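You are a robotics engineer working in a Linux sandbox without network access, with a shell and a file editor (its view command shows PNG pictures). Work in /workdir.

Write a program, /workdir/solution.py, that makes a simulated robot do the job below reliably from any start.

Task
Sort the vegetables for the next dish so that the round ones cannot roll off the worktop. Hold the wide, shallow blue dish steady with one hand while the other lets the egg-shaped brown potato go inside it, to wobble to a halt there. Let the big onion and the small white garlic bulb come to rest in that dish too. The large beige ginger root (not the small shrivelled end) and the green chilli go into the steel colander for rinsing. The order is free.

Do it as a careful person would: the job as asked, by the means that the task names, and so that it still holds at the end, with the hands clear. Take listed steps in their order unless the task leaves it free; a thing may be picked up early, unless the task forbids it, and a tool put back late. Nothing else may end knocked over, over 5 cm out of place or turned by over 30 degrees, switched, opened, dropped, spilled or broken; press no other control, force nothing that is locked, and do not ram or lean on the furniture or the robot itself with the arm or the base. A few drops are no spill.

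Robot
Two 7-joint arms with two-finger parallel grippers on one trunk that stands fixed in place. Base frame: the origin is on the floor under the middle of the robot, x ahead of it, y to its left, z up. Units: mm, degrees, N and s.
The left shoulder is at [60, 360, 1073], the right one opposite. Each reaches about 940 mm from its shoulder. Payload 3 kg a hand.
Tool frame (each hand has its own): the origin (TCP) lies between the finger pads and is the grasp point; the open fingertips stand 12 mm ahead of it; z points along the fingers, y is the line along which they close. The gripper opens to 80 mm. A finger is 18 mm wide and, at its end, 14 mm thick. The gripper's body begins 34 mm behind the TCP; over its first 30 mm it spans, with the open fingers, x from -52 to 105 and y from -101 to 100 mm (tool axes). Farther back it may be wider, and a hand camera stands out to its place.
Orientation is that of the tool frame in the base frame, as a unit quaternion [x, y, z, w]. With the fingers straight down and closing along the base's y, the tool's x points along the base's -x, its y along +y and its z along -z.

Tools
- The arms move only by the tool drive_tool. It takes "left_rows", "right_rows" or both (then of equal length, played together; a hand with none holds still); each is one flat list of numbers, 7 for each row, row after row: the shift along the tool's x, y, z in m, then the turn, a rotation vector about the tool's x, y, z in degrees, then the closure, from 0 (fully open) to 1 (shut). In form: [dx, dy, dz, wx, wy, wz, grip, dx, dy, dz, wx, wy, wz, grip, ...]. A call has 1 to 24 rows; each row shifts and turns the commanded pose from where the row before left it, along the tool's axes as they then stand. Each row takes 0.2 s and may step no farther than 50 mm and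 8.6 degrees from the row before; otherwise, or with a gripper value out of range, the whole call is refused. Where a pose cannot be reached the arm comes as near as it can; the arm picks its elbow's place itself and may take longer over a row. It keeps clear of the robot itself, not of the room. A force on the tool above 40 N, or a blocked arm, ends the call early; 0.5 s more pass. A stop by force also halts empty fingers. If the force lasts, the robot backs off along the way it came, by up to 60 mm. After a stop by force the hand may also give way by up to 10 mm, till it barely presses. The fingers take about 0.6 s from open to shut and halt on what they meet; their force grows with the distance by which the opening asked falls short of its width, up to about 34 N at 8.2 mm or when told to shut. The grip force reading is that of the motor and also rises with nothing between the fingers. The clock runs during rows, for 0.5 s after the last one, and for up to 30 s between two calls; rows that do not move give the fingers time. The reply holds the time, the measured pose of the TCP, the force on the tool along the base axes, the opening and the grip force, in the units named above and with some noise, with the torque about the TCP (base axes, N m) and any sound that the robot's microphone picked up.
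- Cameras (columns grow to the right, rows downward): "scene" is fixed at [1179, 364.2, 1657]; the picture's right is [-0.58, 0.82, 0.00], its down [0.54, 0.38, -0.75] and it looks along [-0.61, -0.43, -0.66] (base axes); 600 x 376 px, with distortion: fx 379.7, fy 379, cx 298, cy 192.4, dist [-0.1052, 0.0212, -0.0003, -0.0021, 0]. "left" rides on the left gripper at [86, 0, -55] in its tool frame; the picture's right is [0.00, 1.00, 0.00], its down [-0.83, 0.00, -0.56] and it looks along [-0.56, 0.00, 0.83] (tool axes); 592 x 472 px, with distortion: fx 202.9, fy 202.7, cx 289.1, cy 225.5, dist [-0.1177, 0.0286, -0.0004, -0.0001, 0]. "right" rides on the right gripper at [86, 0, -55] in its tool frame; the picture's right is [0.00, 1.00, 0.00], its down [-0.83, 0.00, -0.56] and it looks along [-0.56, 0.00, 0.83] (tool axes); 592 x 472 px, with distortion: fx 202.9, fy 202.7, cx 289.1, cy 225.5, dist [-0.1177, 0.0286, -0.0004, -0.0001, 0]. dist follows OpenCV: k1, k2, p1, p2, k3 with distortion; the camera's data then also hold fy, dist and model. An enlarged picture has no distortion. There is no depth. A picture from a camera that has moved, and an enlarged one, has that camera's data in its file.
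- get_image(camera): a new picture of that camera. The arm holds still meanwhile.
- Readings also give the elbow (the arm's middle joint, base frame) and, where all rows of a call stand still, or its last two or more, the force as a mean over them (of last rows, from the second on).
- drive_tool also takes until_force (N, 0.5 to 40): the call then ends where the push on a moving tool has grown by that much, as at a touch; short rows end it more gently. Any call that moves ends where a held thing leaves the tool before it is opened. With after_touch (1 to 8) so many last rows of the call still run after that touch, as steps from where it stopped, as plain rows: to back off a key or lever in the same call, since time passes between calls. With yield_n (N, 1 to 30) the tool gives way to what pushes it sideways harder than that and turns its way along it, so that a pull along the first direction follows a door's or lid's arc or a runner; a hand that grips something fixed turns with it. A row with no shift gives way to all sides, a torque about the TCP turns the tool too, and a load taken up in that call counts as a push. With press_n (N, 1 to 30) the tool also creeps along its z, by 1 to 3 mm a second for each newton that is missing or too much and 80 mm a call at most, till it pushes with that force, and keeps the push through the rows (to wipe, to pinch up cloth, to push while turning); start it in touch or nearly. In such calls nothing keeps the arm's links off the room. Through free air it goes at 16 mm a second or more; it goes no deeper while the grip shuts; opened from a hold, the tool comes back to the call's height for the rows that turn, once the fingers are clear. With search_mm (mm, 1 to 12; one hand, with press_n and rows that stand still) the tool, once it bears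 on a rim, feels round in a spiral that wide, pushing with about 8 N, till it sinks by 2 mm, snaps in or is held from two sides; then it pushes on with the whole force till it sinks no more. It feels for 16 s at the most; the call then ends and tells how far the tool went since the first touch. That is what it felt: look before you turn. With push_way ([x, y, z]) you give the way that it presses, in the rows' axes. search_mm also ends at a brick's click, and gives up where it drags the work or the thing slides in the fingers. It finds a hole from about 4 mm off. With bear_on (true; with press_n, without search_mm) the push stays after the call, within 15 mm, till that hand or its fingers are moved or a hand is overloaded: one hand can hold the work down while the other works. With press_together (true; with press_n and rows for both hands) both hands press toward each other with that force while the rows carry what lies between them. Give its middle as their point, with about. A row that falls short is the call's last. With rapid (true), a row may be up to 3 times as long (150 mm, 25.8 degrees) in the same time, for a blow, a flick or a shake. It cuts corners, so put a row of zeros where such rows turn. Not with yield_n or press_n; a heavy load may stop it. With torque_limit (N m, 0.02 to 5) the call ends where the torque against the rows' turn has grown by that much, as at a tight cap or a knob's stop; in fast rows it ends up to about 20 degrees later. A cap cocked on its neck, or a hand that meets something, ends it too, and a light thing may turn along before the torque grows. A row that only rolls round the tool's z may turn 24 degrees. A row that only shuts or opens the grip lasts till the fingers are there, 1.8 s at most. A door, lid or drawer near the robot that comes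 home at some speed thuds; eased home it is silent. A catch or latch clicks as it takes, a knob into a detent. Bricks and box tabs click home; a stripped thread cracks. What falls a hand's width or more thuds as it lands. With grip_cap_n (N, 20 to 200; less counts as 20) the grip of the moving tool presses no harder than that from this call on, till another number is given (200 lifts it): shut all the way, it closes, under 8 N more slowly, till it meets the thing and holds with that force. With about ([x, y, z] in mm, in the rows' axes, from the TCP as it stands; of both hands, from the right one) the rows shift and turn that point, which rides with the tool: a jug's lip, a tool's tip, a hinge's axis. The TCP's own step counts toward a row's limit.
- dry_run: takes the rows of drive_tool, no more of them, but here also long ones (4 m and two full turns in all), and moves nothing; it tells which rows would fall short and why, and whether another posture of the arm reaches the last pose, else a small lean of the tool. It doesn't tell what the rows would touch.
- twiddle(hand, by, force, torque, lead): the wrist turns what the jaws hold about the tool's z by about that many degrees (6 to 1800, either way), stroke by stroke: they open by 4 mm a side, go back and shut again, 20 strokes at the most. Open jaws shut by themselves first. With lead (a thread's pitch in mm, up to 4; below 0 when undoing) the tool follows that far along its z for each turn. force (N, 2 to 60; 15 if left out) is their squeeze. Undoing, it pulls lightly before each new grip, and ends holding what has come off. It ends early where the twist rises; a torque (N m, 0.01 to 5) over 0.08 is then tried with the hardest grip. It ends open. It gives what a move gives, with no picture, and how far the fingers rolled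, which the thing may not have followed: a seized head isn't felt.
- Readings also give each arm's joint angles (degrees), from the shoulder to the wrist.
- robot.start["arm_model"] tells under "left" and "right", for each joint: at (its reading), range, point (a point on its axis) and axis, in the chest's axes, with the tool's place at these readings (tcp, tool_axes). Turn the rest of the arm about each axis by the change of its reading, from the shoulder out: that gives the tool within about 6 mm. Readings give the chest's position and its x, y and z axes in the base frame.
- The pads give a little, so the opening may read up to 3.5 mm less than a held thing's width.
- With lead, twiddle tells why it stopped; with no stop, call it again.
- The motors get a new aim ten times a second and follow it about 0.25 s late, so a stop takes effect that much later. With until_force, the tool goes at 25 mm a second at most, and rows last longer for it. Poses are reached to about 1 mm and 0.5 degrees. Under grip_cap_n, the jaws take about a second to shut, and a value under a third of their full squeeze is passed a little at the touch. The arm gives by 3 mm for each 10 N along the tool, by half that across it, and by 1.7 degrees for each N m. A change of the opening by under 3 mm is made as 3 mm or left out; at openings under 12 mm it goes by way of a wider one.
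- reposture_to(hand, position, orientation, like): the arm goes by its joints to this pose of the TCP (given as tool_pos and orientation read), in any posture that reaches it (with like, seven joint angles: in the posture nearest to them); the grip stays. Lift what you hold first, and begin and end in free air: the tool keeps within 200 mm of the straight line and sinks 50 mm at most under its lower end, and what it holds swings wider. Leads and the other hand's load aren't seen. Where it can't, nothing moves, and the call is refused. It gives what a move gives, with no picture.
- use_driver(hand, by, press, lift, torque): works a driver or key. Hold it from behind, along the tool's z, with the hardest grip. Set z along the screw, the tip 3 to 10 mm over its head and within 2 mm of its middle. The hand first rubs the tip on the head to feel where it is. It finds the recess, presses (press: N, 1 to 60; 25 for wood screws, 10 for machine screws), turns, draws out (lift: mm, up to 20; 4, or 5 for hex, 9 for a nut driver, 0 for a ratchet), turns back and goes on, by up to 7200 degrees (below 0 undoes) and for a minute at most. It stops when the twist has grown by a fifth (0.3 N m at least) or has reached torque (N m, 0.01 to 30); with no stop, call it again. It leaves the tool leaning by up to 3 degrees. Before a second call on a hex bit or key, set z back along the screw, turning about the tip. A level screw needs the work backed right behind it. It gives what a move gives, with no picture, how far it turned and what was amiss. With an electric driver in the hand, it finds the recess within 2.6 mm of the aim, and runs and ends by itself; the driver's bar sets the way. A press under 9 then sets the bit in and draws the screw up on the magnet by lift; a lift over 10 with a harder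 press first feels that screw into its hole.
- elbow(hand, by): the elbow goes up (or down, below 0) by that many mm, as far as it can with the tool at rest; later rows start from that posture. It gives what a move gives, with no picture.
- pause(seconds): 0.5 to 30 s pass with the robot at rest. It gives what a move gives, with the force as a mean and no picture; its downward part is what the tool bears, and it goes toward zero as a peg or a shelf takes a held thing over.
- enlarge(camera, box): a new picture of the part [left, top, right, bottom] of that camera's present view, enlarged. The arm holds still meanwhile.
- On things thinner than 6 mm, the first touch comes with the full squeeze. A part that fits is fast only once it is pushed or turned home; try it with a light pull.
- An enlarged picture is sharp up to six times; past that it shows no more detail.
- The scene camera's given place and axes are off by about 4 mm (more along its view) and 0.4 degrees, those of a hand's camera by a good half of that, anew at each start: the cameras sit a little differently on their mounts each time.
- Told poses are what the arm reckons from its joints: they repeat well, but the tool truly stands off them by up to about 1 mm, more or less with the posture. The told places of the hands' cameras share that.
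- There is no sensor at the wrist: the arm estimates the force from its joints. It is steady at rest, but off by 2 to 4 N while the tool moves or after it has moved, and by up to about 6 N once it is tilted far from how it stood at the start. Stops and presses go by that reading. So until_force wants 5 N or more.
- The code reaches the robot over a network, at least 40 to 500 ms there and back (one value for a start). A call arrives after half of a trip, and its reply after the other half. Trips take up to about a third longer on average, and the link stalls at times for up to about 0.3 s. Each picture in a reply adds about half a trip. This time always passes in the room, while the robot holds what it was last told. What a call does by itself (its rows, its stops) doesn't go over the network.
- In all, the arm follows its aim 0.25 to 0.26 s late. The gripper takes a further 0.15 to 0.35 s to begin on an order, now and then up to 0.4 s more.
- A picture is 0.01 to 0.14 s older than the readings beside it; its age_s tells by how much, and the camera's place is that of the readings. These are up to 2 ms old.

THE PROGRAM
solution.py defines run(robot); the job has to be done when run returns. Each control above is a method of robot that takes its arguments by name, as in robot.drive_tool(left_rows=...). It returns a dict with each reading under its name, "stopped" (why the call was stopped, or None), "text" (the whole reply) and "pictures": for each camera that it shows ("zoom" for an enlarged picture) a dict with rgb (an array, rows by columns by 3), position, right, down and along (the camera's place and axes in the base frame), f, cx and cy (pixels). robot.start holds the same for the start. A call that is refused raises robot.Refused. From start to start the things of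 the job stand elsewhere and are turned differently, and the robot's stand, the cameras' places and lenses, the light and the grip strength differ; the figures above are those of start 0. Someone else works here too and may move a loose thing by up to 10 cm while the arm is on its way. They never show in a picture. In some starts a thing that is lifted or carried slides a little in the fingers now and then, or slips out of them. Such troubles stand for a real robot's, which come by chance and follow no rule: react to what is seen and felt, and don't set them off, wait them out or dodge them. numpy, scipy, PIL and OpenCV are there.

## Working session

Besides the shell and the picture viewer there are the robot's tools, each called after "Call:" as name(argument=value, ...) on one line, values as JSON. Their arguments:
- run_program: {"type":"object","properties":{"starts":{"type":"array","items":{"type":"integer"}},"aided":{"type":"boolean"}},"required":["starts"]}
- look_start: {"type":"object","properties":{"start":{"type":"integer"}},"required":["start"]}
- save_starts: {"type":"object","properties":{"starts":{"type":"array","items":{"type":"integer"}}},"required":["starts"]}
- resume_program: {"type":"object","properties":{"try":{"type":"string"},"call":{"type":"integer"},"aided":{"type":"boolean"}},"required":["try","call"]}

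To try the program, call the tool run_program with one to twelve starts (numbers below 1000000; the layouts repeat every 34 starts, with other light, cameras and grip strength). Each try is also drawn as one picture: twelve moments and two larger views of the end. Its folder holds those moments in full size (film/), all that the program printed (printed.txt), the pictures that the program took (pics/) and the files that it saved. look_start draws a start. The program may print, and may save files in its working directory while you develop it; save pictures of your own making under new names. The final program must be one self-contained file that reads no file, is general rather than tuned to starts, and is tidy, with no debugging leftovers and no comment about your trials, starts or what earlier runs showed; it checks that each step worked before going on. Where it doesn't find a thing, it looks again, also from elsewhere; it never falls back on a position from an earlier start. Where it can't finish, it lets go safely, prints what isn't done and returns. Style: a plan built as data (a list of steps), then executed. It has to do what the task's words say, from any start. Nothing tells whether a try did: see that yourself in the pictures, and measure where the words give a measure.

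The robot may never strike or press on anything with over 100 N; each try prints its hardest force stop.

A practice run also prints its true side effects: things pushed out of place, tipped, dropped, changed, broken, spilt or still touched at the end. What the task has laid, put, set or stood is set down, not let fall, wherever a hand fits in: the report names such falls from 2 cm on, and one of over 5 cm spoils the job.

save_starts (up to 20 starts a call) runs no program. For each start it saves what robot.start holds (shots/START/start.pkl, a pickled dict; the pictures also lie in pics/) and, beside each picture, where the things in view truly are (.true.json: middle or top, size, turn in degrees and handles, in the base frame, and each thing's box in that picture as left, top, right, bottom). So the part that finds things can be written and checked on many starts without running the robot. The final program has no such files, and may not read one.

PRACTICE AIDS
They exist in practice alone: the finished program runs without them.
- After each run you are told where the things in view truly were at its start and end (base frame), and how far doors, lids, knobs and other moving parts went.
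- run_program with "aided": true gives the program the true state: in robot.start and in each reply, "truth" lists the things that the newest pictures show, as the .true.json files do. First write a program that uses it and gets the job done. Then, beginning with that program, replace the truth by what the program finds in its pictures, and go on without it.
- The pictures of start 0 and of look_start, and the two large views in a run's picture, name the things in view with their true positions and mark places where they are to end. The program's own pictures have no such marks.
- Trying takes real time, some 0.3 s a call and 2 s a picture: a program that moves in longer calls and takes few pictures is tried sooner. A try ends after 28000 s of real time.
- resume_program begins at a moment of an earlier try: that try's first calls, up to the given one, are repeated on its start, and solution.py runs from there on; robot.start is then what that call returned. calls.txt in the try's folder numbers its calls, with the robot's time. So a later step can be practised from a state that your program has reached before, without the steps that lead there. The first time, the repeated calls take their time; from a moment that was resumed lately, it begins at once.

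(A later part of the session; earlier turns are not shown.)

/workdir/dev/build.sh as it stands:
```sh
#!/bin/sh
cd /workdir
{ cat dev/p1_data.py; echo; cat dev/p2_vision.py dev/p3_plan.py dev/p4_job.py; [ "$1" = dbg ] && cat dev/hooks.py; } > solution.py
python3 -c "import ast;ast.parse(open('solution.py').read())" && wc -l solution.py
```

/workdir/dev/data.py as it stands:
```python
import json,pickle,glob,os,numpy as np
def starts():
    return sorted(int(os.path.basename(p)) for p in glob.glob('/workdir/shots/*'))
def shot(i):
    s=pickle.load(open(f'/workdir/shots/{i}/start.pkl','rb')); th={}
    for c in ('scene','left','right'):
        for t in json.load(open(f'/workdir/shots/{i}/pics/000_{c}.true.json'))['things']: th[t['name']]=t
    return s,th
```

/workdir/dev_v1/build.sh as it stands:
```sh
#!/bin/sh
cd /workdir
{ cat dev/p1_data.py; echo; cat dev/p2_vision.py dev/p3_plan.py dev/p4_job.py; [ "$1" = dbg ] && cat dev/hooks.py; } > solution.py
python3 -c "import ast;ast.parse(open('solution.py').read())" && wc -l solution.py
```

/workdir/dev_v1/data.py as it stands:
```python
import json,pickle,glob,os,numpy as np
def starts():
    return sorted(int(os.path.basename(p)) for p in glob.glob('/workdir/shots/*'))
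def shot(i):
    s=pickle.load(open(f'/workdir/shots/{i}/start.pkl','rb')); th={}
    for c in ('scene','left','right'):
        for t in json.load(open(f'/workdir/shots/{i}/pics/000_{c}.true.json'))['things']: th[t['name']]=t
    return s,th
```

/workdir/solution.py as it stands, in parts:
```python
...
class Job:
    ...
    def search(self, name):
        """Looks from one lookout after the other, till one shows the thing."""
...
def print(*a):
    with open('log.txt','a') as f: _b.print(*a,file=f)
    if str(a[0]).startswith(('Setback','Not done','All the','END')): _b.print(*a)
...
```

View /workdir/runs/022_start48/film.png

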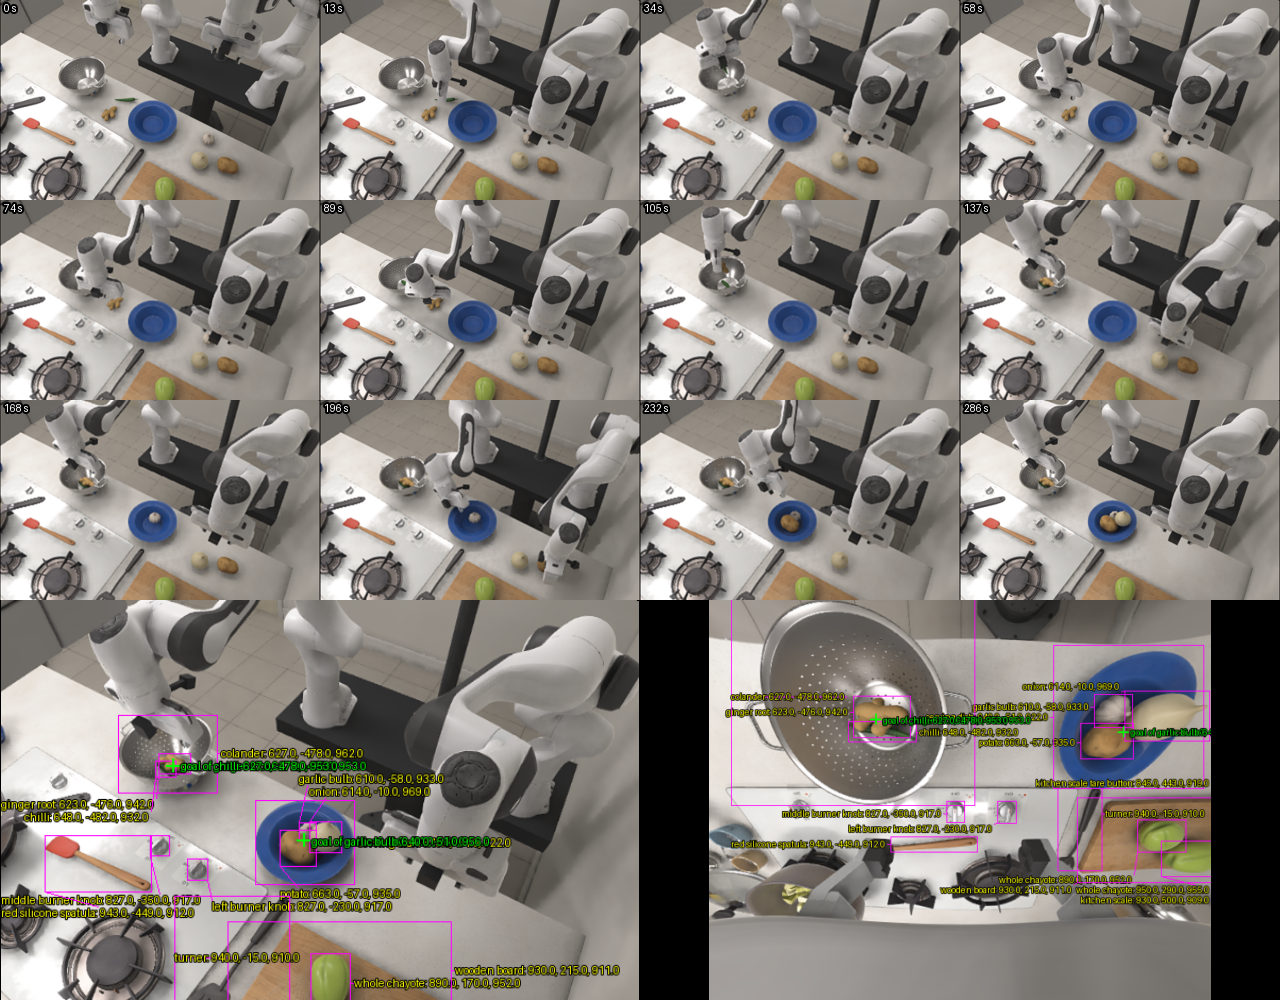

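```bash
cd /workdir; sh dev/build.sh; python3 - <<'E'
import ast,re,collections
src=open('solution.py').read()
t=ast.parse(src)
names=collections.Counter(re.findall(r'[A-Za-z_][A-Za-z_0-9]*',src))
for n in ast.walk(t):
    if isinstance(n,(ast.FunctionDef,ast.ClassDef)) and names[n.name]<2: print('unused def',n.name)
    if isinstance(n,ast.Assign):
        for x in ast.walk(n):
            if isinstance(x,ast.Name) and isinstance(x.ctx,ast.Store) and names[x.id]<2: print('unused',x.id,x.lineno)
    if isinstance(n,ast.AnnAssign) and names[n.target.id]<2: print('unused field',n.target.id)
    if isinstance(n,(ast.Import,ast.ImportFrom)):
        for a in n.names:
            if names[a.asname or a.name]<2: print('unused import',a.name)
    if isinstance(n,ast.FunctionDef):
        body=' '.join(ast.unparse(b) for b in n.body)
        for a in n.args.args:
            if a.arg!='self' and not re.search(r'\b'+a.arg+r'\b',body): print('unused arg',n.name,a.arg)
        st={x.id for x in ast.walk(n) if isinstance(x,ast.Name) and isinstance(x.ctx,ast.Store)}
        ld={x.id for x in ast.walk(n) if isinstance(x,ast.Name) and isinstance(x.ctx,ast.Load)}
        if st-ld-{'_'}: print('unused local',n.name,st-ld-{'_'})
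print('max line',max(map(len,src.split('\n'))), sum(len(l)>115 for l in src.split('\n')))
print([l for l in src.split('\n') if re.search(r'truth|start \d|trial|debug|open\(|earlier run|TODO',l)])
E
grep -n "^# ---" -B3 solution.py | head -50; python3 -m pyflakes solution.py 2>&1 | head
```

```text
1365 solution.py
max line 117 2
[]
14-from scipy.spatial.transform import Rotation
15-
16-
17:# ---------------------------------------------------------------------------------- the plan
--
34-]
35-
36-
37:# ------------------------------------------------------------------ what the things are like
--
92-RIM_HOLDS = {"dish": RimHold(96, 943, 30, 66, (10, 40)), "colander": RimHold(115, 1020, 5, 44, (3, 25))}
93-
94-
95:# -------------------------------------------------------------------- what the robot is like
--
197-
198-
199-
200:# ------------------------------------------------------------------------------------ seeing
--
559-
560-
561-
562:# ---------------------------------------------------------------------------- choosing poses
--
855-    return poses
856-
857-
858:# ------------------------------------------------------------------------------------ moving
--
978-            raise Setback(f"the {name} slipped out of the {self.side} hand")
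979-
980-
981:# ----------------------------------------------------------------------------------- the job
python3.13: No module named pyflakes
```

```bash
cd /workdir; cat > dev/build.sh <<'E'
#!/bin/sh
cd /workdir
python3 - "$1" <<'P'
import ast,sys
parts=[open(f'dev/{n}.py').read().strip('\n') for n in ('p1_data','p2_vision','p3_plan','p4_job')]
if sys.argv[1]=='dbg': parts.append(open('dev/hooks.py').read().strip('\n'))
src='\n\n\n'.join(parts)+'\n'
ast.parse(src); open('solution.py','w').write(src); print(src.count('\n'),'lines')
P
E
sh dev/build.sh; awk 'length>115{print FILENAME": "FNR": "$0}' solution.py; rm -rf dev_v3; cp -r dev dev_v3; cp solution.py dev_v3/solution_final.py
```

```text
1362 lines
solution.py: 763:     moving = np.vstack([to_base(grasp.pose, hand_points(grasp.opening)), body[relief.overlap(body[:, None], 2) < 0]])
solution.py: 881:         return np.array([*self.readings[f"{self.side}_tool_pos"], self.yaw + wrapped(yaw - self.yaw), pitch, -roll])
```

Call:
run_program(starts=[20,21,22,23,24], aided=false)

```text
start 20: the program ran to its end; ended at 299 s after 154 calls; force stops 0; side effects: none; picture: runs/023_start20/film.png
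truly, at the start (base frame, mm): potato middle [758.0, 259.0, 926.0], turned -36.0 degrees; serving dish middle [690.0, -50.0, 922.0], turned -90.0 degrees; onion middle [688.0, 395.0, 939.0], turned -143.0 degrees; garlic bulb middle [631.0, 205.0, 926.0], turned -135.0 degrees; ginger root middle [777.0, -240.0, 914.0], turned -144.0 degrees; colander middle [680.0, -480.0, 962.0], turned -90.0 degrees; chilli middle [605.0, -273.0, 911.0], turned 173.0 degrees
truly, at the end (base frame, mm): potato middle [715.0, -52.0, 935.0], turned -80.0 degrees; serving dish middle [690.0, -52.0, 922.0], turned -90.0 degrees; onion middle [658.0, -12.0, 969.0], turned 99.0 degrees; garlic bulb middle [661.0, -60.0, 932.0], turned -131.0 degrees; ginger root middle [674.0, -478.0, 943.0], turned -109.0 degrees; colander middle [680.0, -478.0, 962.0], turned -90.0 degrees; chilli middle [692.0, -477.0, 931.0], turned -96.0 degrees; middle burner knob middle [877.0, -350.0, 917.0], turned to 0.0 degrees (shut 0.0, open 170.0); whole chayote middle [940.0, 170.0, 952.0], turned -150.0 degrees; left burner knob middle [877.0, -230.0, 917.0], turned to 0.0 degrees (shut 0.0, open 170.0); kitchen scale tare button middle [895.0, 443.0, 919.0], slid to -0.0 (shut 0.0, open 2.0); whole chayote middle [1000.0, 290.0, 955.0], turned -65.0 degrees; wooden board middle [980.0, 215.0, 911.0], turned -88.0 degrees; red silicone spatula middle [993.0, -449.0, 912.0], turned -82.0 degrees
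truly, parts that move: kitchen scale tare button slides from 0 (shut) to 2 (open) mm: -0 at the start, -0 to -0 on the way, -0 at the end; middle burner knob turns from 0 (shut) to 170 (open) degrees: 0 at the start, 0 to 0 on the way, 0 at the end; left burner knob turns from 0 (shut) to 170 (open) degrees: 0 at the start, 0 to 0 on the way, 0 at the end; store cupboard door turns from 0 (shut) to 108 (open) degrees: 0 at the start, 0 to 0 on the way, 0 at the end; right burner knob turns from 0 (shut) to 170 (open) degrees: 0 at the start, 0 to 0 on the way, 0 at the end
All the vegetables are sorted.

start 21: the program ran to its end; ended at 269 s after 152 calls; force stops 0; side effects: none; picture: runs/023_start21/film.png
truly, at the start (base frame, mm): potato middle [598.0, 186.0, 926.0], turned 121.0 degrees; serving dish middle [640.0, -50.0, 922.0], turned -90.0 degrees; onion middle [715.0, 239.0, 939.0], turned -72.0 degrees; garlic bulb middle [666.0, 347.0, 926.0], turned 142.0 degrees; ginger root middle [728.0, -241.0, 914.0], turned -3.0 degrees; colander middle [630.0, -480.0, 962.0], turned -90.0 degrees; chilli middle [554.0, -257.0, 911.0], turned -128.0 degrees
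truly, at the end (base frame, mm): potato middle [669.0, -60.0, 935.0], turned 81.0 degrees; serving dish middle [641.0, -53.0, 922.0], turned -90.0 degrees; onion middle [614.0, -9.0, 965.0], turned -179.0 degrees; garlic bulb middle [612.0, -62.0, 932.0], turned 148.0 degrees; ginger root middle [640.0, -481.0, 946.0], turned -97.0 degrees; colander middle [630.0, -480.0, 962.0], turned -90.0 degrees; chilli middle [629.0, -484.0, 933.0], turned 138.0 degrees; middle burner knob middle [827.0, -350.0, 917.0], turned to 0.0 degrees (shut 0.0, open 170.0); whole chayote middle [890.0, 170.0, 952.0], turned -150.0 degrees; left burner knob middle [827.0, -230.0, 917.0], turned to 0.0 degrees (shut 0.0, open 170.0); whole chayote middle [950.0, 290.0, 955.0], turned -65.0 degrees; kitchen scale tare button middle [845.0, 443.0, 919.0], slid to -0.0 (shut 0.0, open 2.0); wooden board middle [930.0, 215.0, 911.0], turned -88.0 degrees; red silicone spatula middle [943.0, -449.0, 912.0], turned -82.0 degrees; kitchen scale middle [930.0, 500.0, 909.0], turned -89.0 degrees; turner middle [940.0, -15.0, 910.0], turned 0.0 degrees
truly, parts that move: middle burner knob turns from 0 (shut) to 170 (open) degrees: 0 at the start, 0 to 0 on the way, 0 at the end; left burner knob turns from 0 (shut) to 170 (open) degrees: 0 at the start, 0 to 0 on the way, 0 at the end; kitchen scale tare button slides from 0 (shut) to 2 (open) mm: -0 at the start, -0 to -0 on the way, -0 at the end; store cupboard door turns from 0 (shut) to 108 (open) degrees: 0 at the start, 0 to 0 on the way, 0 at the end; right burner knob turns from 0 (shut) to 170 (open) degrees: 0 at the start, 0 to 0 on the way, 0 at the end
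All the vegetables are sorted.

start 22: the program ran to its end; ended at 296 s after 165 calls; force stops 0; side effects: none; picture: runs/023_start22/film.png
truly, at the start (base frame, mm): potato middle [542.0, 253.0, 926.0], turned -180.0 degrees; serving dish middle [640.0, -50.0, 922.0], turned -90.0 degrees; onion middle [697.0, 313.0, 939.0], turned -37.0 degrees; garlic bulb middle [649.0, 209.0, 926.0], turned -118.0 degrees; ginger root middle [725.0, -248.0, 914.0], turned -68.0 degrees; colander middle [611.0, -534.0, 962.0], turned -90.0 degrees; chilli middle [546.0, -219.0, 911.0], turned -21.0 degrees; whole chayote middle [890.0, 170.0, 952.0], turned -150.0 degrees
truly, at the end (base frame, mm): potato middle [667.0, -65.0, 934.0], turned 66.0 degrees; serving dish middle [640.0, -52.0, 922.0], turned -90.0 degrees; onion middle [635.0, -6.0, 966.0], turned -155.0 degrees; garlic bulb middle [611.0, -50.0, 932.0], turned -109.0 degrees; ginger root middle [603.0, -545.0, 944.0], turned -103.0 degrees; colander middle [611.0, -534.0, 962.0], turned -91.0 degrees; chilli middle [610.0, -520.0, 932.0], turned -7.0 degrees; middle burner knob middle [827.0, -350.0, 917.0], turned to 0.0 degrees (shut 0.0, open 170.0); whole chayote middle [890.0, 170.0, 952.0], turned -150.0 degrees; left burner knob middle [827.0, -230.0, 917.0], turned to 0.0 degrees (shut 0.0, open 170.0); whole chayote middle [950.0, 290.0, 955.0], turned -65.0 degrees; kitchen scale tare button middle [845.0, 443.0, 919.0], slid to -0.0 (shut 0.0, open 2.0); wooden board middle [930.0, 215.0, 911.0], turned -88.0 degrees; red silicone spatula middle [943.0, -449.0, 912.0], turned -82.0 degrees; kitchen scale middle [930.0, 500.0, 909.0], turned -89.0 degrees; turner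 middle [940.0, -15.0, 910.0], turned 0.0 degrees
truly, parts that move: middle burner knob turns from 0 (shut) to 170 (open) degrees: 0 at the start, 0 to 0 on the way, 0 at the end; left burner knob turns from 0 (shut) to 170 (open) degrees: 0 at the start, 0 to 0 on the way, 0 at the end; kitchen scale tare button slides from 0 (shut) to 2 (open) mm: -0 at the start, -0 to -0 on the way, -0 at the end; store cupboard door turns from 0 (shut) to 108 (open) degrees: 0 at the start, 0 to 0 on the way, 0 at the end; right burner knob turns from 0 (shut) to 170 (open) degrees: 0 at the start, 0 to 0 on the way, 0 at the end
All the vegetables are sorted.

start 23: the program ran to its end; ended at 311 s after 165 calls; force stops 0; side effects: none; picture: runs/023_start23/film.png
truly, at the start (base frame, mm): potato middle [626.0, 235.0, 926.0], turned 72.0 degrees; serving dish middle [671.0, -59.0, 922.0], turned -178.0 degrees; onion middle [783.0, 245.0, 939.0], turned -39.0 degrees; garlic bulb middle [606.0, 124.0, 926.0], turned -136.0 degrees; ginger root middle [771.0, -291.0, 914.0], turned -55.0 degrees; colander middle [680.0, -530.0, 962.0], turned -90.0 degrees; chilli middle [596.0, -280.0, 911.0], turned 28.0 degrees
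truly, at the end (base frame, mm): potato middle [670.0, -19.0, 943.0], turned 41.0 degrees; serving dish middle [671.0, -61.0, 922.0], turned -177.0 degrees; onion middle [702.0, -73.0, 948.0], turned 42.0 degrees; garlic bulb middle [646.0, -78.0, 932.0], turned -108.0 degrees; ginger root middle [665.0, -530.0, 940.0], turned -64.0 degrees; colander middle [680.0, -530.0, 962.0], turned -90.0 degrees; chilli middle [695.0, -535.0, 933.0], turned 77.0 degrees; middle burner knob middle [877.0, -400.0, 917.0], turned to 0.0 degrees (shut 0.0, open 170.0); left burner knob middle [877.0, -280.0, 917.0], turned to 0.0 degrees (shut 0.0, open 170.0); kitchen scale tare button middle [895.0, 393.0, 919.0], slid to -0.0 (shut 0.0, open 2.0); whole chayote middle [940.0, 120.0, 952.0], turned -150.0 degrees; whole chayote middle [1000.0, 240.0, 955.0], turned -65.0 degrees; wooden board middle [980.0, 165.0, 911.0], turned -88.0 degrees; red silicone spatula middle [993.0, -499.0, 912.0], turned -82.0 degrees; kitchen scale middle [980.0, 450.0, 909.0], turned -89.0 degrees
truly, parts that move: middle burner knob turns from 0 (shut) to 170 (open) degrees: 0 at the start, 0 to 0 on the way, 0 at the end; left burner knob turns from 0 (shut) to 170 (open) degrees: 0 at the start, 0 to 0 on the way, 0 at the end; kitchen scale tare button slides from 0 (shut) to 2 (open) mm: -0 at the start, -0 to -0 on the way, -0 at the end; store cupboard door turns from 0 (shut) to 108 (open) degrees: 0 at the start, 0 to 0 on the way, 0 at the end; right burner knob turns from 0 (shut) to 170 (open) degrees: 0 at the start, 0 to 0 on the way, 0 at the end
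All the vegetables are sorted.

start 24: the program ran to its end; ended at 298 s after 173 calls; force stops 0; side effects: none; picture: runs/023_start24/film.png
truly, at the start (base frame, mm): potato middle [602.0, 432.0, 926.0], turned -122.0 degrees; serving dish middle [690.0, -50.0, 922.0], turned -90.0 degrees; onion middle [678.0, 238.0, 939.0], turned -152.0 degrees; garlic bulb middle [770.0, 263.0, 926.0], turned -2.0 degrees; ginger root middle [762.0, -255.0, 914.0], turned 119.0 degrees; colander middle [680.0, -480.0, 962.0], turned -90.0 degrees; chilli middle [596.0, -264.0, 911.0], turned 173.0 degrees
truly, at the end (base frame, mm): potato middle [718.0, -51.0, 934.0], turned 89.0 degrees; serving dish middle [690.0, -52.0, 922.0], turned -90.0 degrees; onion middle [665.0, -11.0, 962.0], turned 168.0 degrees; garlic bulb middle [661.0, -59.0, 933.0], turned -17.0 degrees; ginger root middle [678.0, -485.0, 939.0], turned 108.0 degrees; colander middle [680.0, -480.0, 962.0], turned -90.0 degrees; chilli middle [700.0, -462.0, 933.0], turned 126.0 degrees; middle burner knob middle [877.0, -350.0, 917.0], turned to 0.0 degrees (shut 0.0, open 170.0); whole chayote middle [940.0, 170.0, 952.0], turned -150.0 degrees; left burner knob middle [877.0, -230.0, 917.0], turned to 0.0 degrees (shut 0.0, open 170.0); kitchen scale tare button middle [895.0, 443.0, 919.0], slid to -0.0 (shut 0.0, open 2.0); whole chayote middle [1000.0, 290.0, 955.0], turned -65.0 degrees; wooden board middle [980.0, 215.0, 911.0], turned -88.0 degrees; red silicone spatula middle [993.0, -449.0, 912.0], turned -82.0 degrees
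truly, parts that move: kitchen scale tare button slides from 0 (shut) to 2 (open) mm: -0 at the start, -0 to -0 on the way, -0 at the end; middle burner knob turns from 0 (shut) to 170 (open) degrees: 0 at the start, 0 to 0 on the way, 0 at the end; left burner knob turns from 0 (shut) to 170 (open) degrees: 0 at the start, 0 to 0 on the way, 0 at the end; store cupboard door turns from 0 (shut) to 108 (open) degrees: 0 at the start, 0 to 0 on the way, 0 at the end; right burner knob turns from 0 (shut) to 170 (open) degrees: 0 at the start, 0 to 0 on the way, 0 at the end
Setback: the fingers didn't close on the ginger as they should
All the vegetables are sorted.
```

View /workdir/runs/023_start20/film.png

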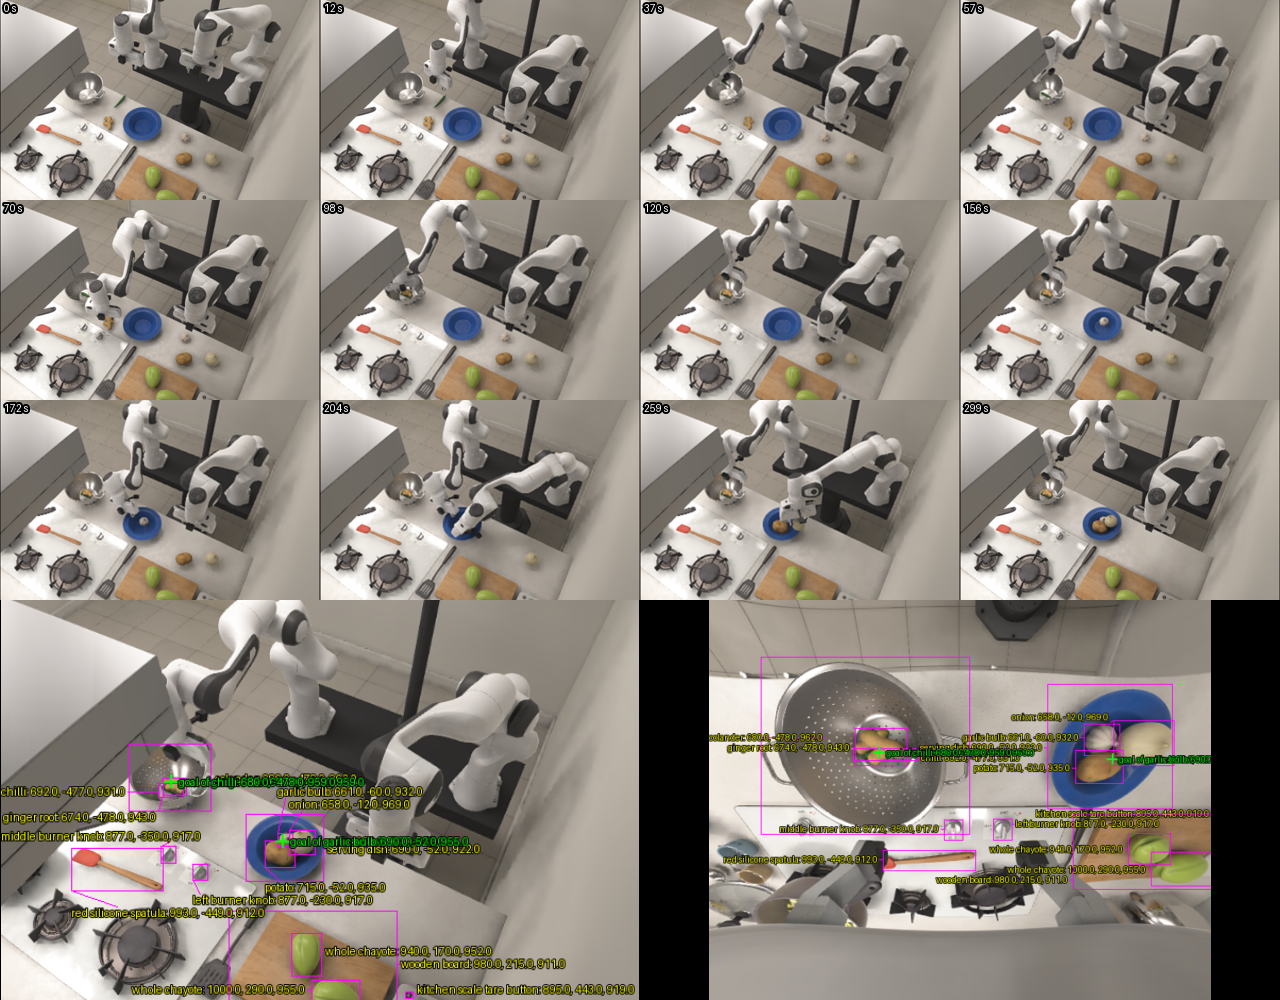

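View /workdir/runs/023_start24/film.png

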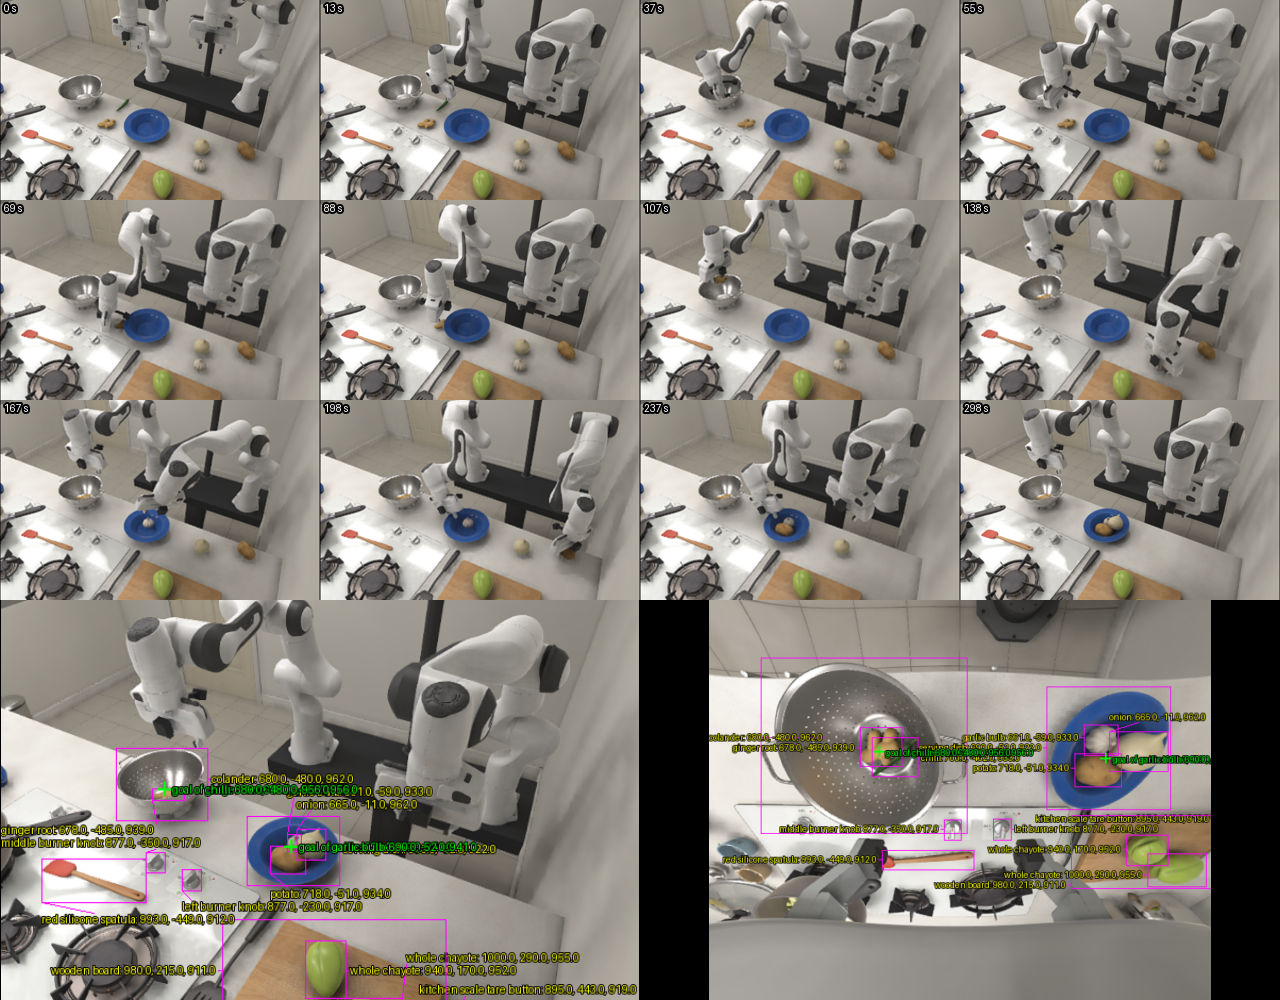

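```bash
cd /workdir; ls runs/023_start20 runs/023_start20/pics | head -80; sed -n 75,135p runs/023_start20/calls.txt | cut -c1-160
```

```text
runs/023_start20:
calls.txt
film
film.png
pics
printed.txt
solution.py

runs/023_start20/pics:
000_left.json
000_left.png
000_right.json
000_right.png
000_scene.json
000_scene.png
004_left.json
004_left.png
005_right.json
005_right.png
006_scene.json
006_scene.png
008_right.json
008_right.png
009_scene.json
009_scene.png
011_right.json
011_right.png
012_scene.json
012_scene.png
025_right.json
025_right.png
028_right.json
028_right.png
029_left.json
029_left.png
038_right.json
038_right.png
040_right.json
040_right.png
043_right.json
043_right.png
044_scene.json
044_scene.png
046_right.json
046_right.png
047_scene.json
047_scene.png
056_right.json
056_right.png
059_right.json
059_right.png
060_left.json
060_left.png
069_right.json
069_right.png
071_right.json
071_right.png
075_left.json
075_left.png
077_left.json
077_left.png
086_left.json
086_left.png
089_left.json
089_left.png
090_right.json
090_right.png
098_left.json
098_left.png
100_left.json
100_left.png
104_right.json
104_right.png
105_scene.json
105_scene.png
107_right.json
107_right.png
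108_scene.json
108_scene.png
111_left.json
75 140.4 s drive_tool
76 142.7 s drive_tool
77 144.7 s drive_tool
78 146.0 s drive_tool
79 148.9 s drive_tool
80 149.1 s get_image
81 151.7 s pause
82 151.9 s get_image
83 156.2 s drive_tool
84 158.9 s drive_tool
85 159.2 s get_image
86 160.0 s get_image
87 161.9 s drive_tool
88 162.1 s get_image
89 162.8 s get_image
90 164.8 s drive_tool
91 168.3 s drive_tool
92 168.6 s get_image
93 172.1 s drive_tool
94 173.5 s drive_tool
95 176.5 s drive_tool
96 176.7 s get_image
97 179.2 s drive_tool
98 179.5 s get_image
99 181.6 s drive_tool
100 185.2 s drive_tool
101 187.0 s drive_tool
102 188.4 s drive_tool
103 189.9 s drive_tool
104 192.1 s drive_tool
105 200.4 s drive_tool
106 201.6 s drive_tool
107 204.0 s drive_tool
108 205.3 s drive_tool
109 206.8 s drive_tool
110 209.2 s drive_tool
111 210.9 s drive_tool
112 212.4 s drive_tool
113 212.7 s get_image
114 215.0 s pause
115 215.3 s get_image
116 221.5 s drive_tool
117 222.6 s drive_tool
118 224.4 s drive_tool
119 226.6 s drive_tool
120 227.7 s drive_tool
121 230.0 s drive_tool
122 230.2 s get_image
123 233.9 s drive_tool
124 237.0 s drive_tool
125 237.2 s get_image
126 239.5 s drive_tool
127 239.8 s get_image
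128 241.8 s drive_tool
129 245.3 s drive_tool
130 246.7 s drive_tool
131 248.1 s drive_tool
132 249.7 s drive_tool
133 251.6 s drive_tool
134 259.5 s drive_tool
135 261.2 s drive_tool
```

```bash
cd /workdir; sed -n 1,40p dev/mc.py; grep -h "^END pot" runs/*/printed.txt | tail -50
```

```text
import sys,time,types,pickle,os,copy; sys.path.insert(0,'/workdir/dev'); sys.dont_write_bytecode=True
exec(''.join(open(f'/workdir/dev/{f}.py').read() for f in ('p1_data','p2_vision','p3_plan','p4_job')))
np.set_printoptions(precision=0,suppress=True,linewidth=200)
from data import shot
from scipy.spatial import cKDTree
TN={'potato':'potato','onion':'onion','garlic':'garlic bulb','ginger':'ginger root','chilli':'chilli'}
def load(run,n):
    p,err,parts,truth,ves=pickle.load(open(f'/workdir/runs/{run}/v{int(n):02d}.pkl','rb')); return View(p,err,parts),truth
def rot(a): a=np.radians(a); return np.array([[np.cos(a),-np.sin(a)],[np.sin(a),np.cos(a)]])
SH={}
for n,(run,k) in {'potato':('010_start0',16),'garlic':('012_start6',33),'onion':('012_start6',42),'ginger':('014_start16',13),'chilli':('013_start8',3)}.items():
    v,tr=load(run,k); s=find_vegetables(v,n,{})[0]; t=tr[TN[n]]
    SH[n]=((s.spots+(s.centre-t['centre'])[:2])@rot(t['yaw']),s.bulge)
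def veg(n,xy,yaw):
    sp=SH[n][0]@rot(yaw).T; m=sp.mean(0)
    return Vegetable(np.array([*(np.array(xy)+m),WORKTOP+KINDS[n].waist]),sp-m,SH[n][1])
LAY={}
def layout(i):
    if i not in LAY:
        s,th=shot(i); off=th['left burner knob']['centre'][0]-827 if 'left burner knob' in th else None
        if off is None: off={0:0}.get(i, round((min(th['colander']['centre'][0],th['serving dish']['centre'][0])-630)/50+.2)*50)
        sc=Scene(vessels={'dish':Vessel(np.array([*th['serving dish']['centre'][:2],944.])),'colander':Vessel(np.array([*th['colander']['centre'][:2],1022.]),th['colander']['yaw']%180)},
                 vegetables={n:veg(n,th[m]['centre'][:2],th[m]['yaw']) for n,m in TN.items()},board=808.+off,wall=590)
        LAY[i]=(sc,off)
    return copy.deepcopy(LAY[i])
def legal(sc,off,name):
    pts={n:s.centre[:2]+s.spots[::7] for n,s in sc.vegetables.items()}
    for n,p in pts.items():
        if n==name and (p[:,0].min()<505+off or p[:,0].max()>(765 if p[:,1].mean()<-100 else 805)+off or p[:,1].max()>540): return False
        if np.linalg.norm(p-sc.vessels['colander'].centre[:2],axis=1).min()<(75 if KINDS[n].shape=='flat' else 100): return False
        if np.linalg.norm(p-sc.vessels['dish'].centre[:2],axis=1).min()<(75 if KINDS[n].shape=='flat' else 117): return False
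        if name in pts and n!=name and cKDTree(p).query(pts[name])[0].min()<4: return False
    if name in sc.vessels:
        x=sc.vessels[name].centre[0]
        if x<560+off or x>715+off or level_gap(sc.vessels['dish'].centre,sc.vessels['colander'].centre)<240: return False
    return True
def moved(i,name,rng):
    for _ in range(200):
        sc,off=layout(i); d=heading(rng.uniform(0,360))*rng.uniform(50,100); t=sc.thing(name); t.centre=t.centre+d
        if legal(sc,off,name): return sc
END potato r8 foot906.0 garlic r59 foot929.0 onion r56 foot934.0
END potato r21 foot900.0 garlic r49 foot901.0 onion r36 foot891.0
END potato r13 foot905.0 garlic r61 foot938.0 onion r52 foot925.0
END potato r27 z934 garlic r29 z932 onion r54 z975
END potato r37 z939 garlic r29 z932 onion r30 z947
END potato r26 z936 garlic r31 z932 onion r47 z966
END potato r31 z936 garlic r31 z932 onion r46 z959
END potato r23 z936 garlic r29 z932 onion r52 z972
END potato r34 z941 garlic r35 z934 onion r34 z948
END potato r26 z932 garlic r30 z933 onion r49 z967
END potato r30 z935 garlic r29 z932 onion r50 z970
END potato r25 z935 garlic r30 z932 onion r54 z971
END potato r26 z933 garlic r31 z932 onion r50 z970
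END potato r27 z934 garlic r31 z933 onion r44 z959
END potato r35 z941 garlic r36 z936 onion r35 z948
END potato r26 z936 garlic r28 z932 onion r55 z974
END potato r29 z936 garlic r29 z932 onion r44 z958
END potato r25 z935 garlic r29 z932 onion r52 z969
END potato r26 z934 garlic r32 z932 onion r52 z970
END potato r27 z947 garlic r30 z934 onion r50 z965
END potato r29 z934 garlic r31 z934 onion r47 z967
END potato r23 z936 garlic r28 z932 onion r54 z965
END potato r27 z932 garlic r34 z935 onion r44 z963
END potato r24 z934 garlic r29 z933 onion r50 z970
END potato r27 z932 garlic r32 z933 onion r50 z963
END potato r25 z936 garlic r28 z932 onion r51 z970
END potato r26 z935 garlic r30 z933 onion r50 z968
END potato r26 z934 garlic r29 z933 onion r54 z971
END potato r38 z941 garlic r28 z932 onion r30 z946
END potato r25 z935 garlic r31 z933 onion r57 z963
END potato r22 z934 garlic r34 z934 onion r53 z964
END potato r24 z934 garlic r34 z935 onion r53 z973
END potato r36 z951 garlic r29 z933 onion r33 z947
END potato r43 z944 garlic r32 z933 onion r30 z948
END potato r28 z934 garlic r30 z932 onion r45 z962
END potato r35 z938 garlic r29 z932 onion r42 z958
END potato r27 z936 garlic r30 z923 onion r56 z967
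END potato r26 z934 garlic r31 z933 onion r45 z960
END potato r32 z939 garlic r30 z932 onion r33 z947
END potato r34 z944 garlic r36 z936 onion r37 z952
END potato r26 z933 garlic r31 z933 onion r50 z967
END potato r39 z942 garlic r32 z934 onion r33 z947
END potato r25 z935 garlic r31 z932 onion r52 z969
END potato r28 z935 garlic r28 z932 onion r53 z970
END potato r24 z935 garlic r31 z933 onion r49 z969
END potato r24 z935 garlic r31 z932 onion r54 z967
END potato r27 z935 garlic r28 z933 onion r50 z969
END potato r38 z942 garlic r34 z934 onion r30 z946
END potato r26 z934 garlic r33 z934 onion r43 z957
END potato r24 z936 garlic r41 z938 onion r42 z956
```

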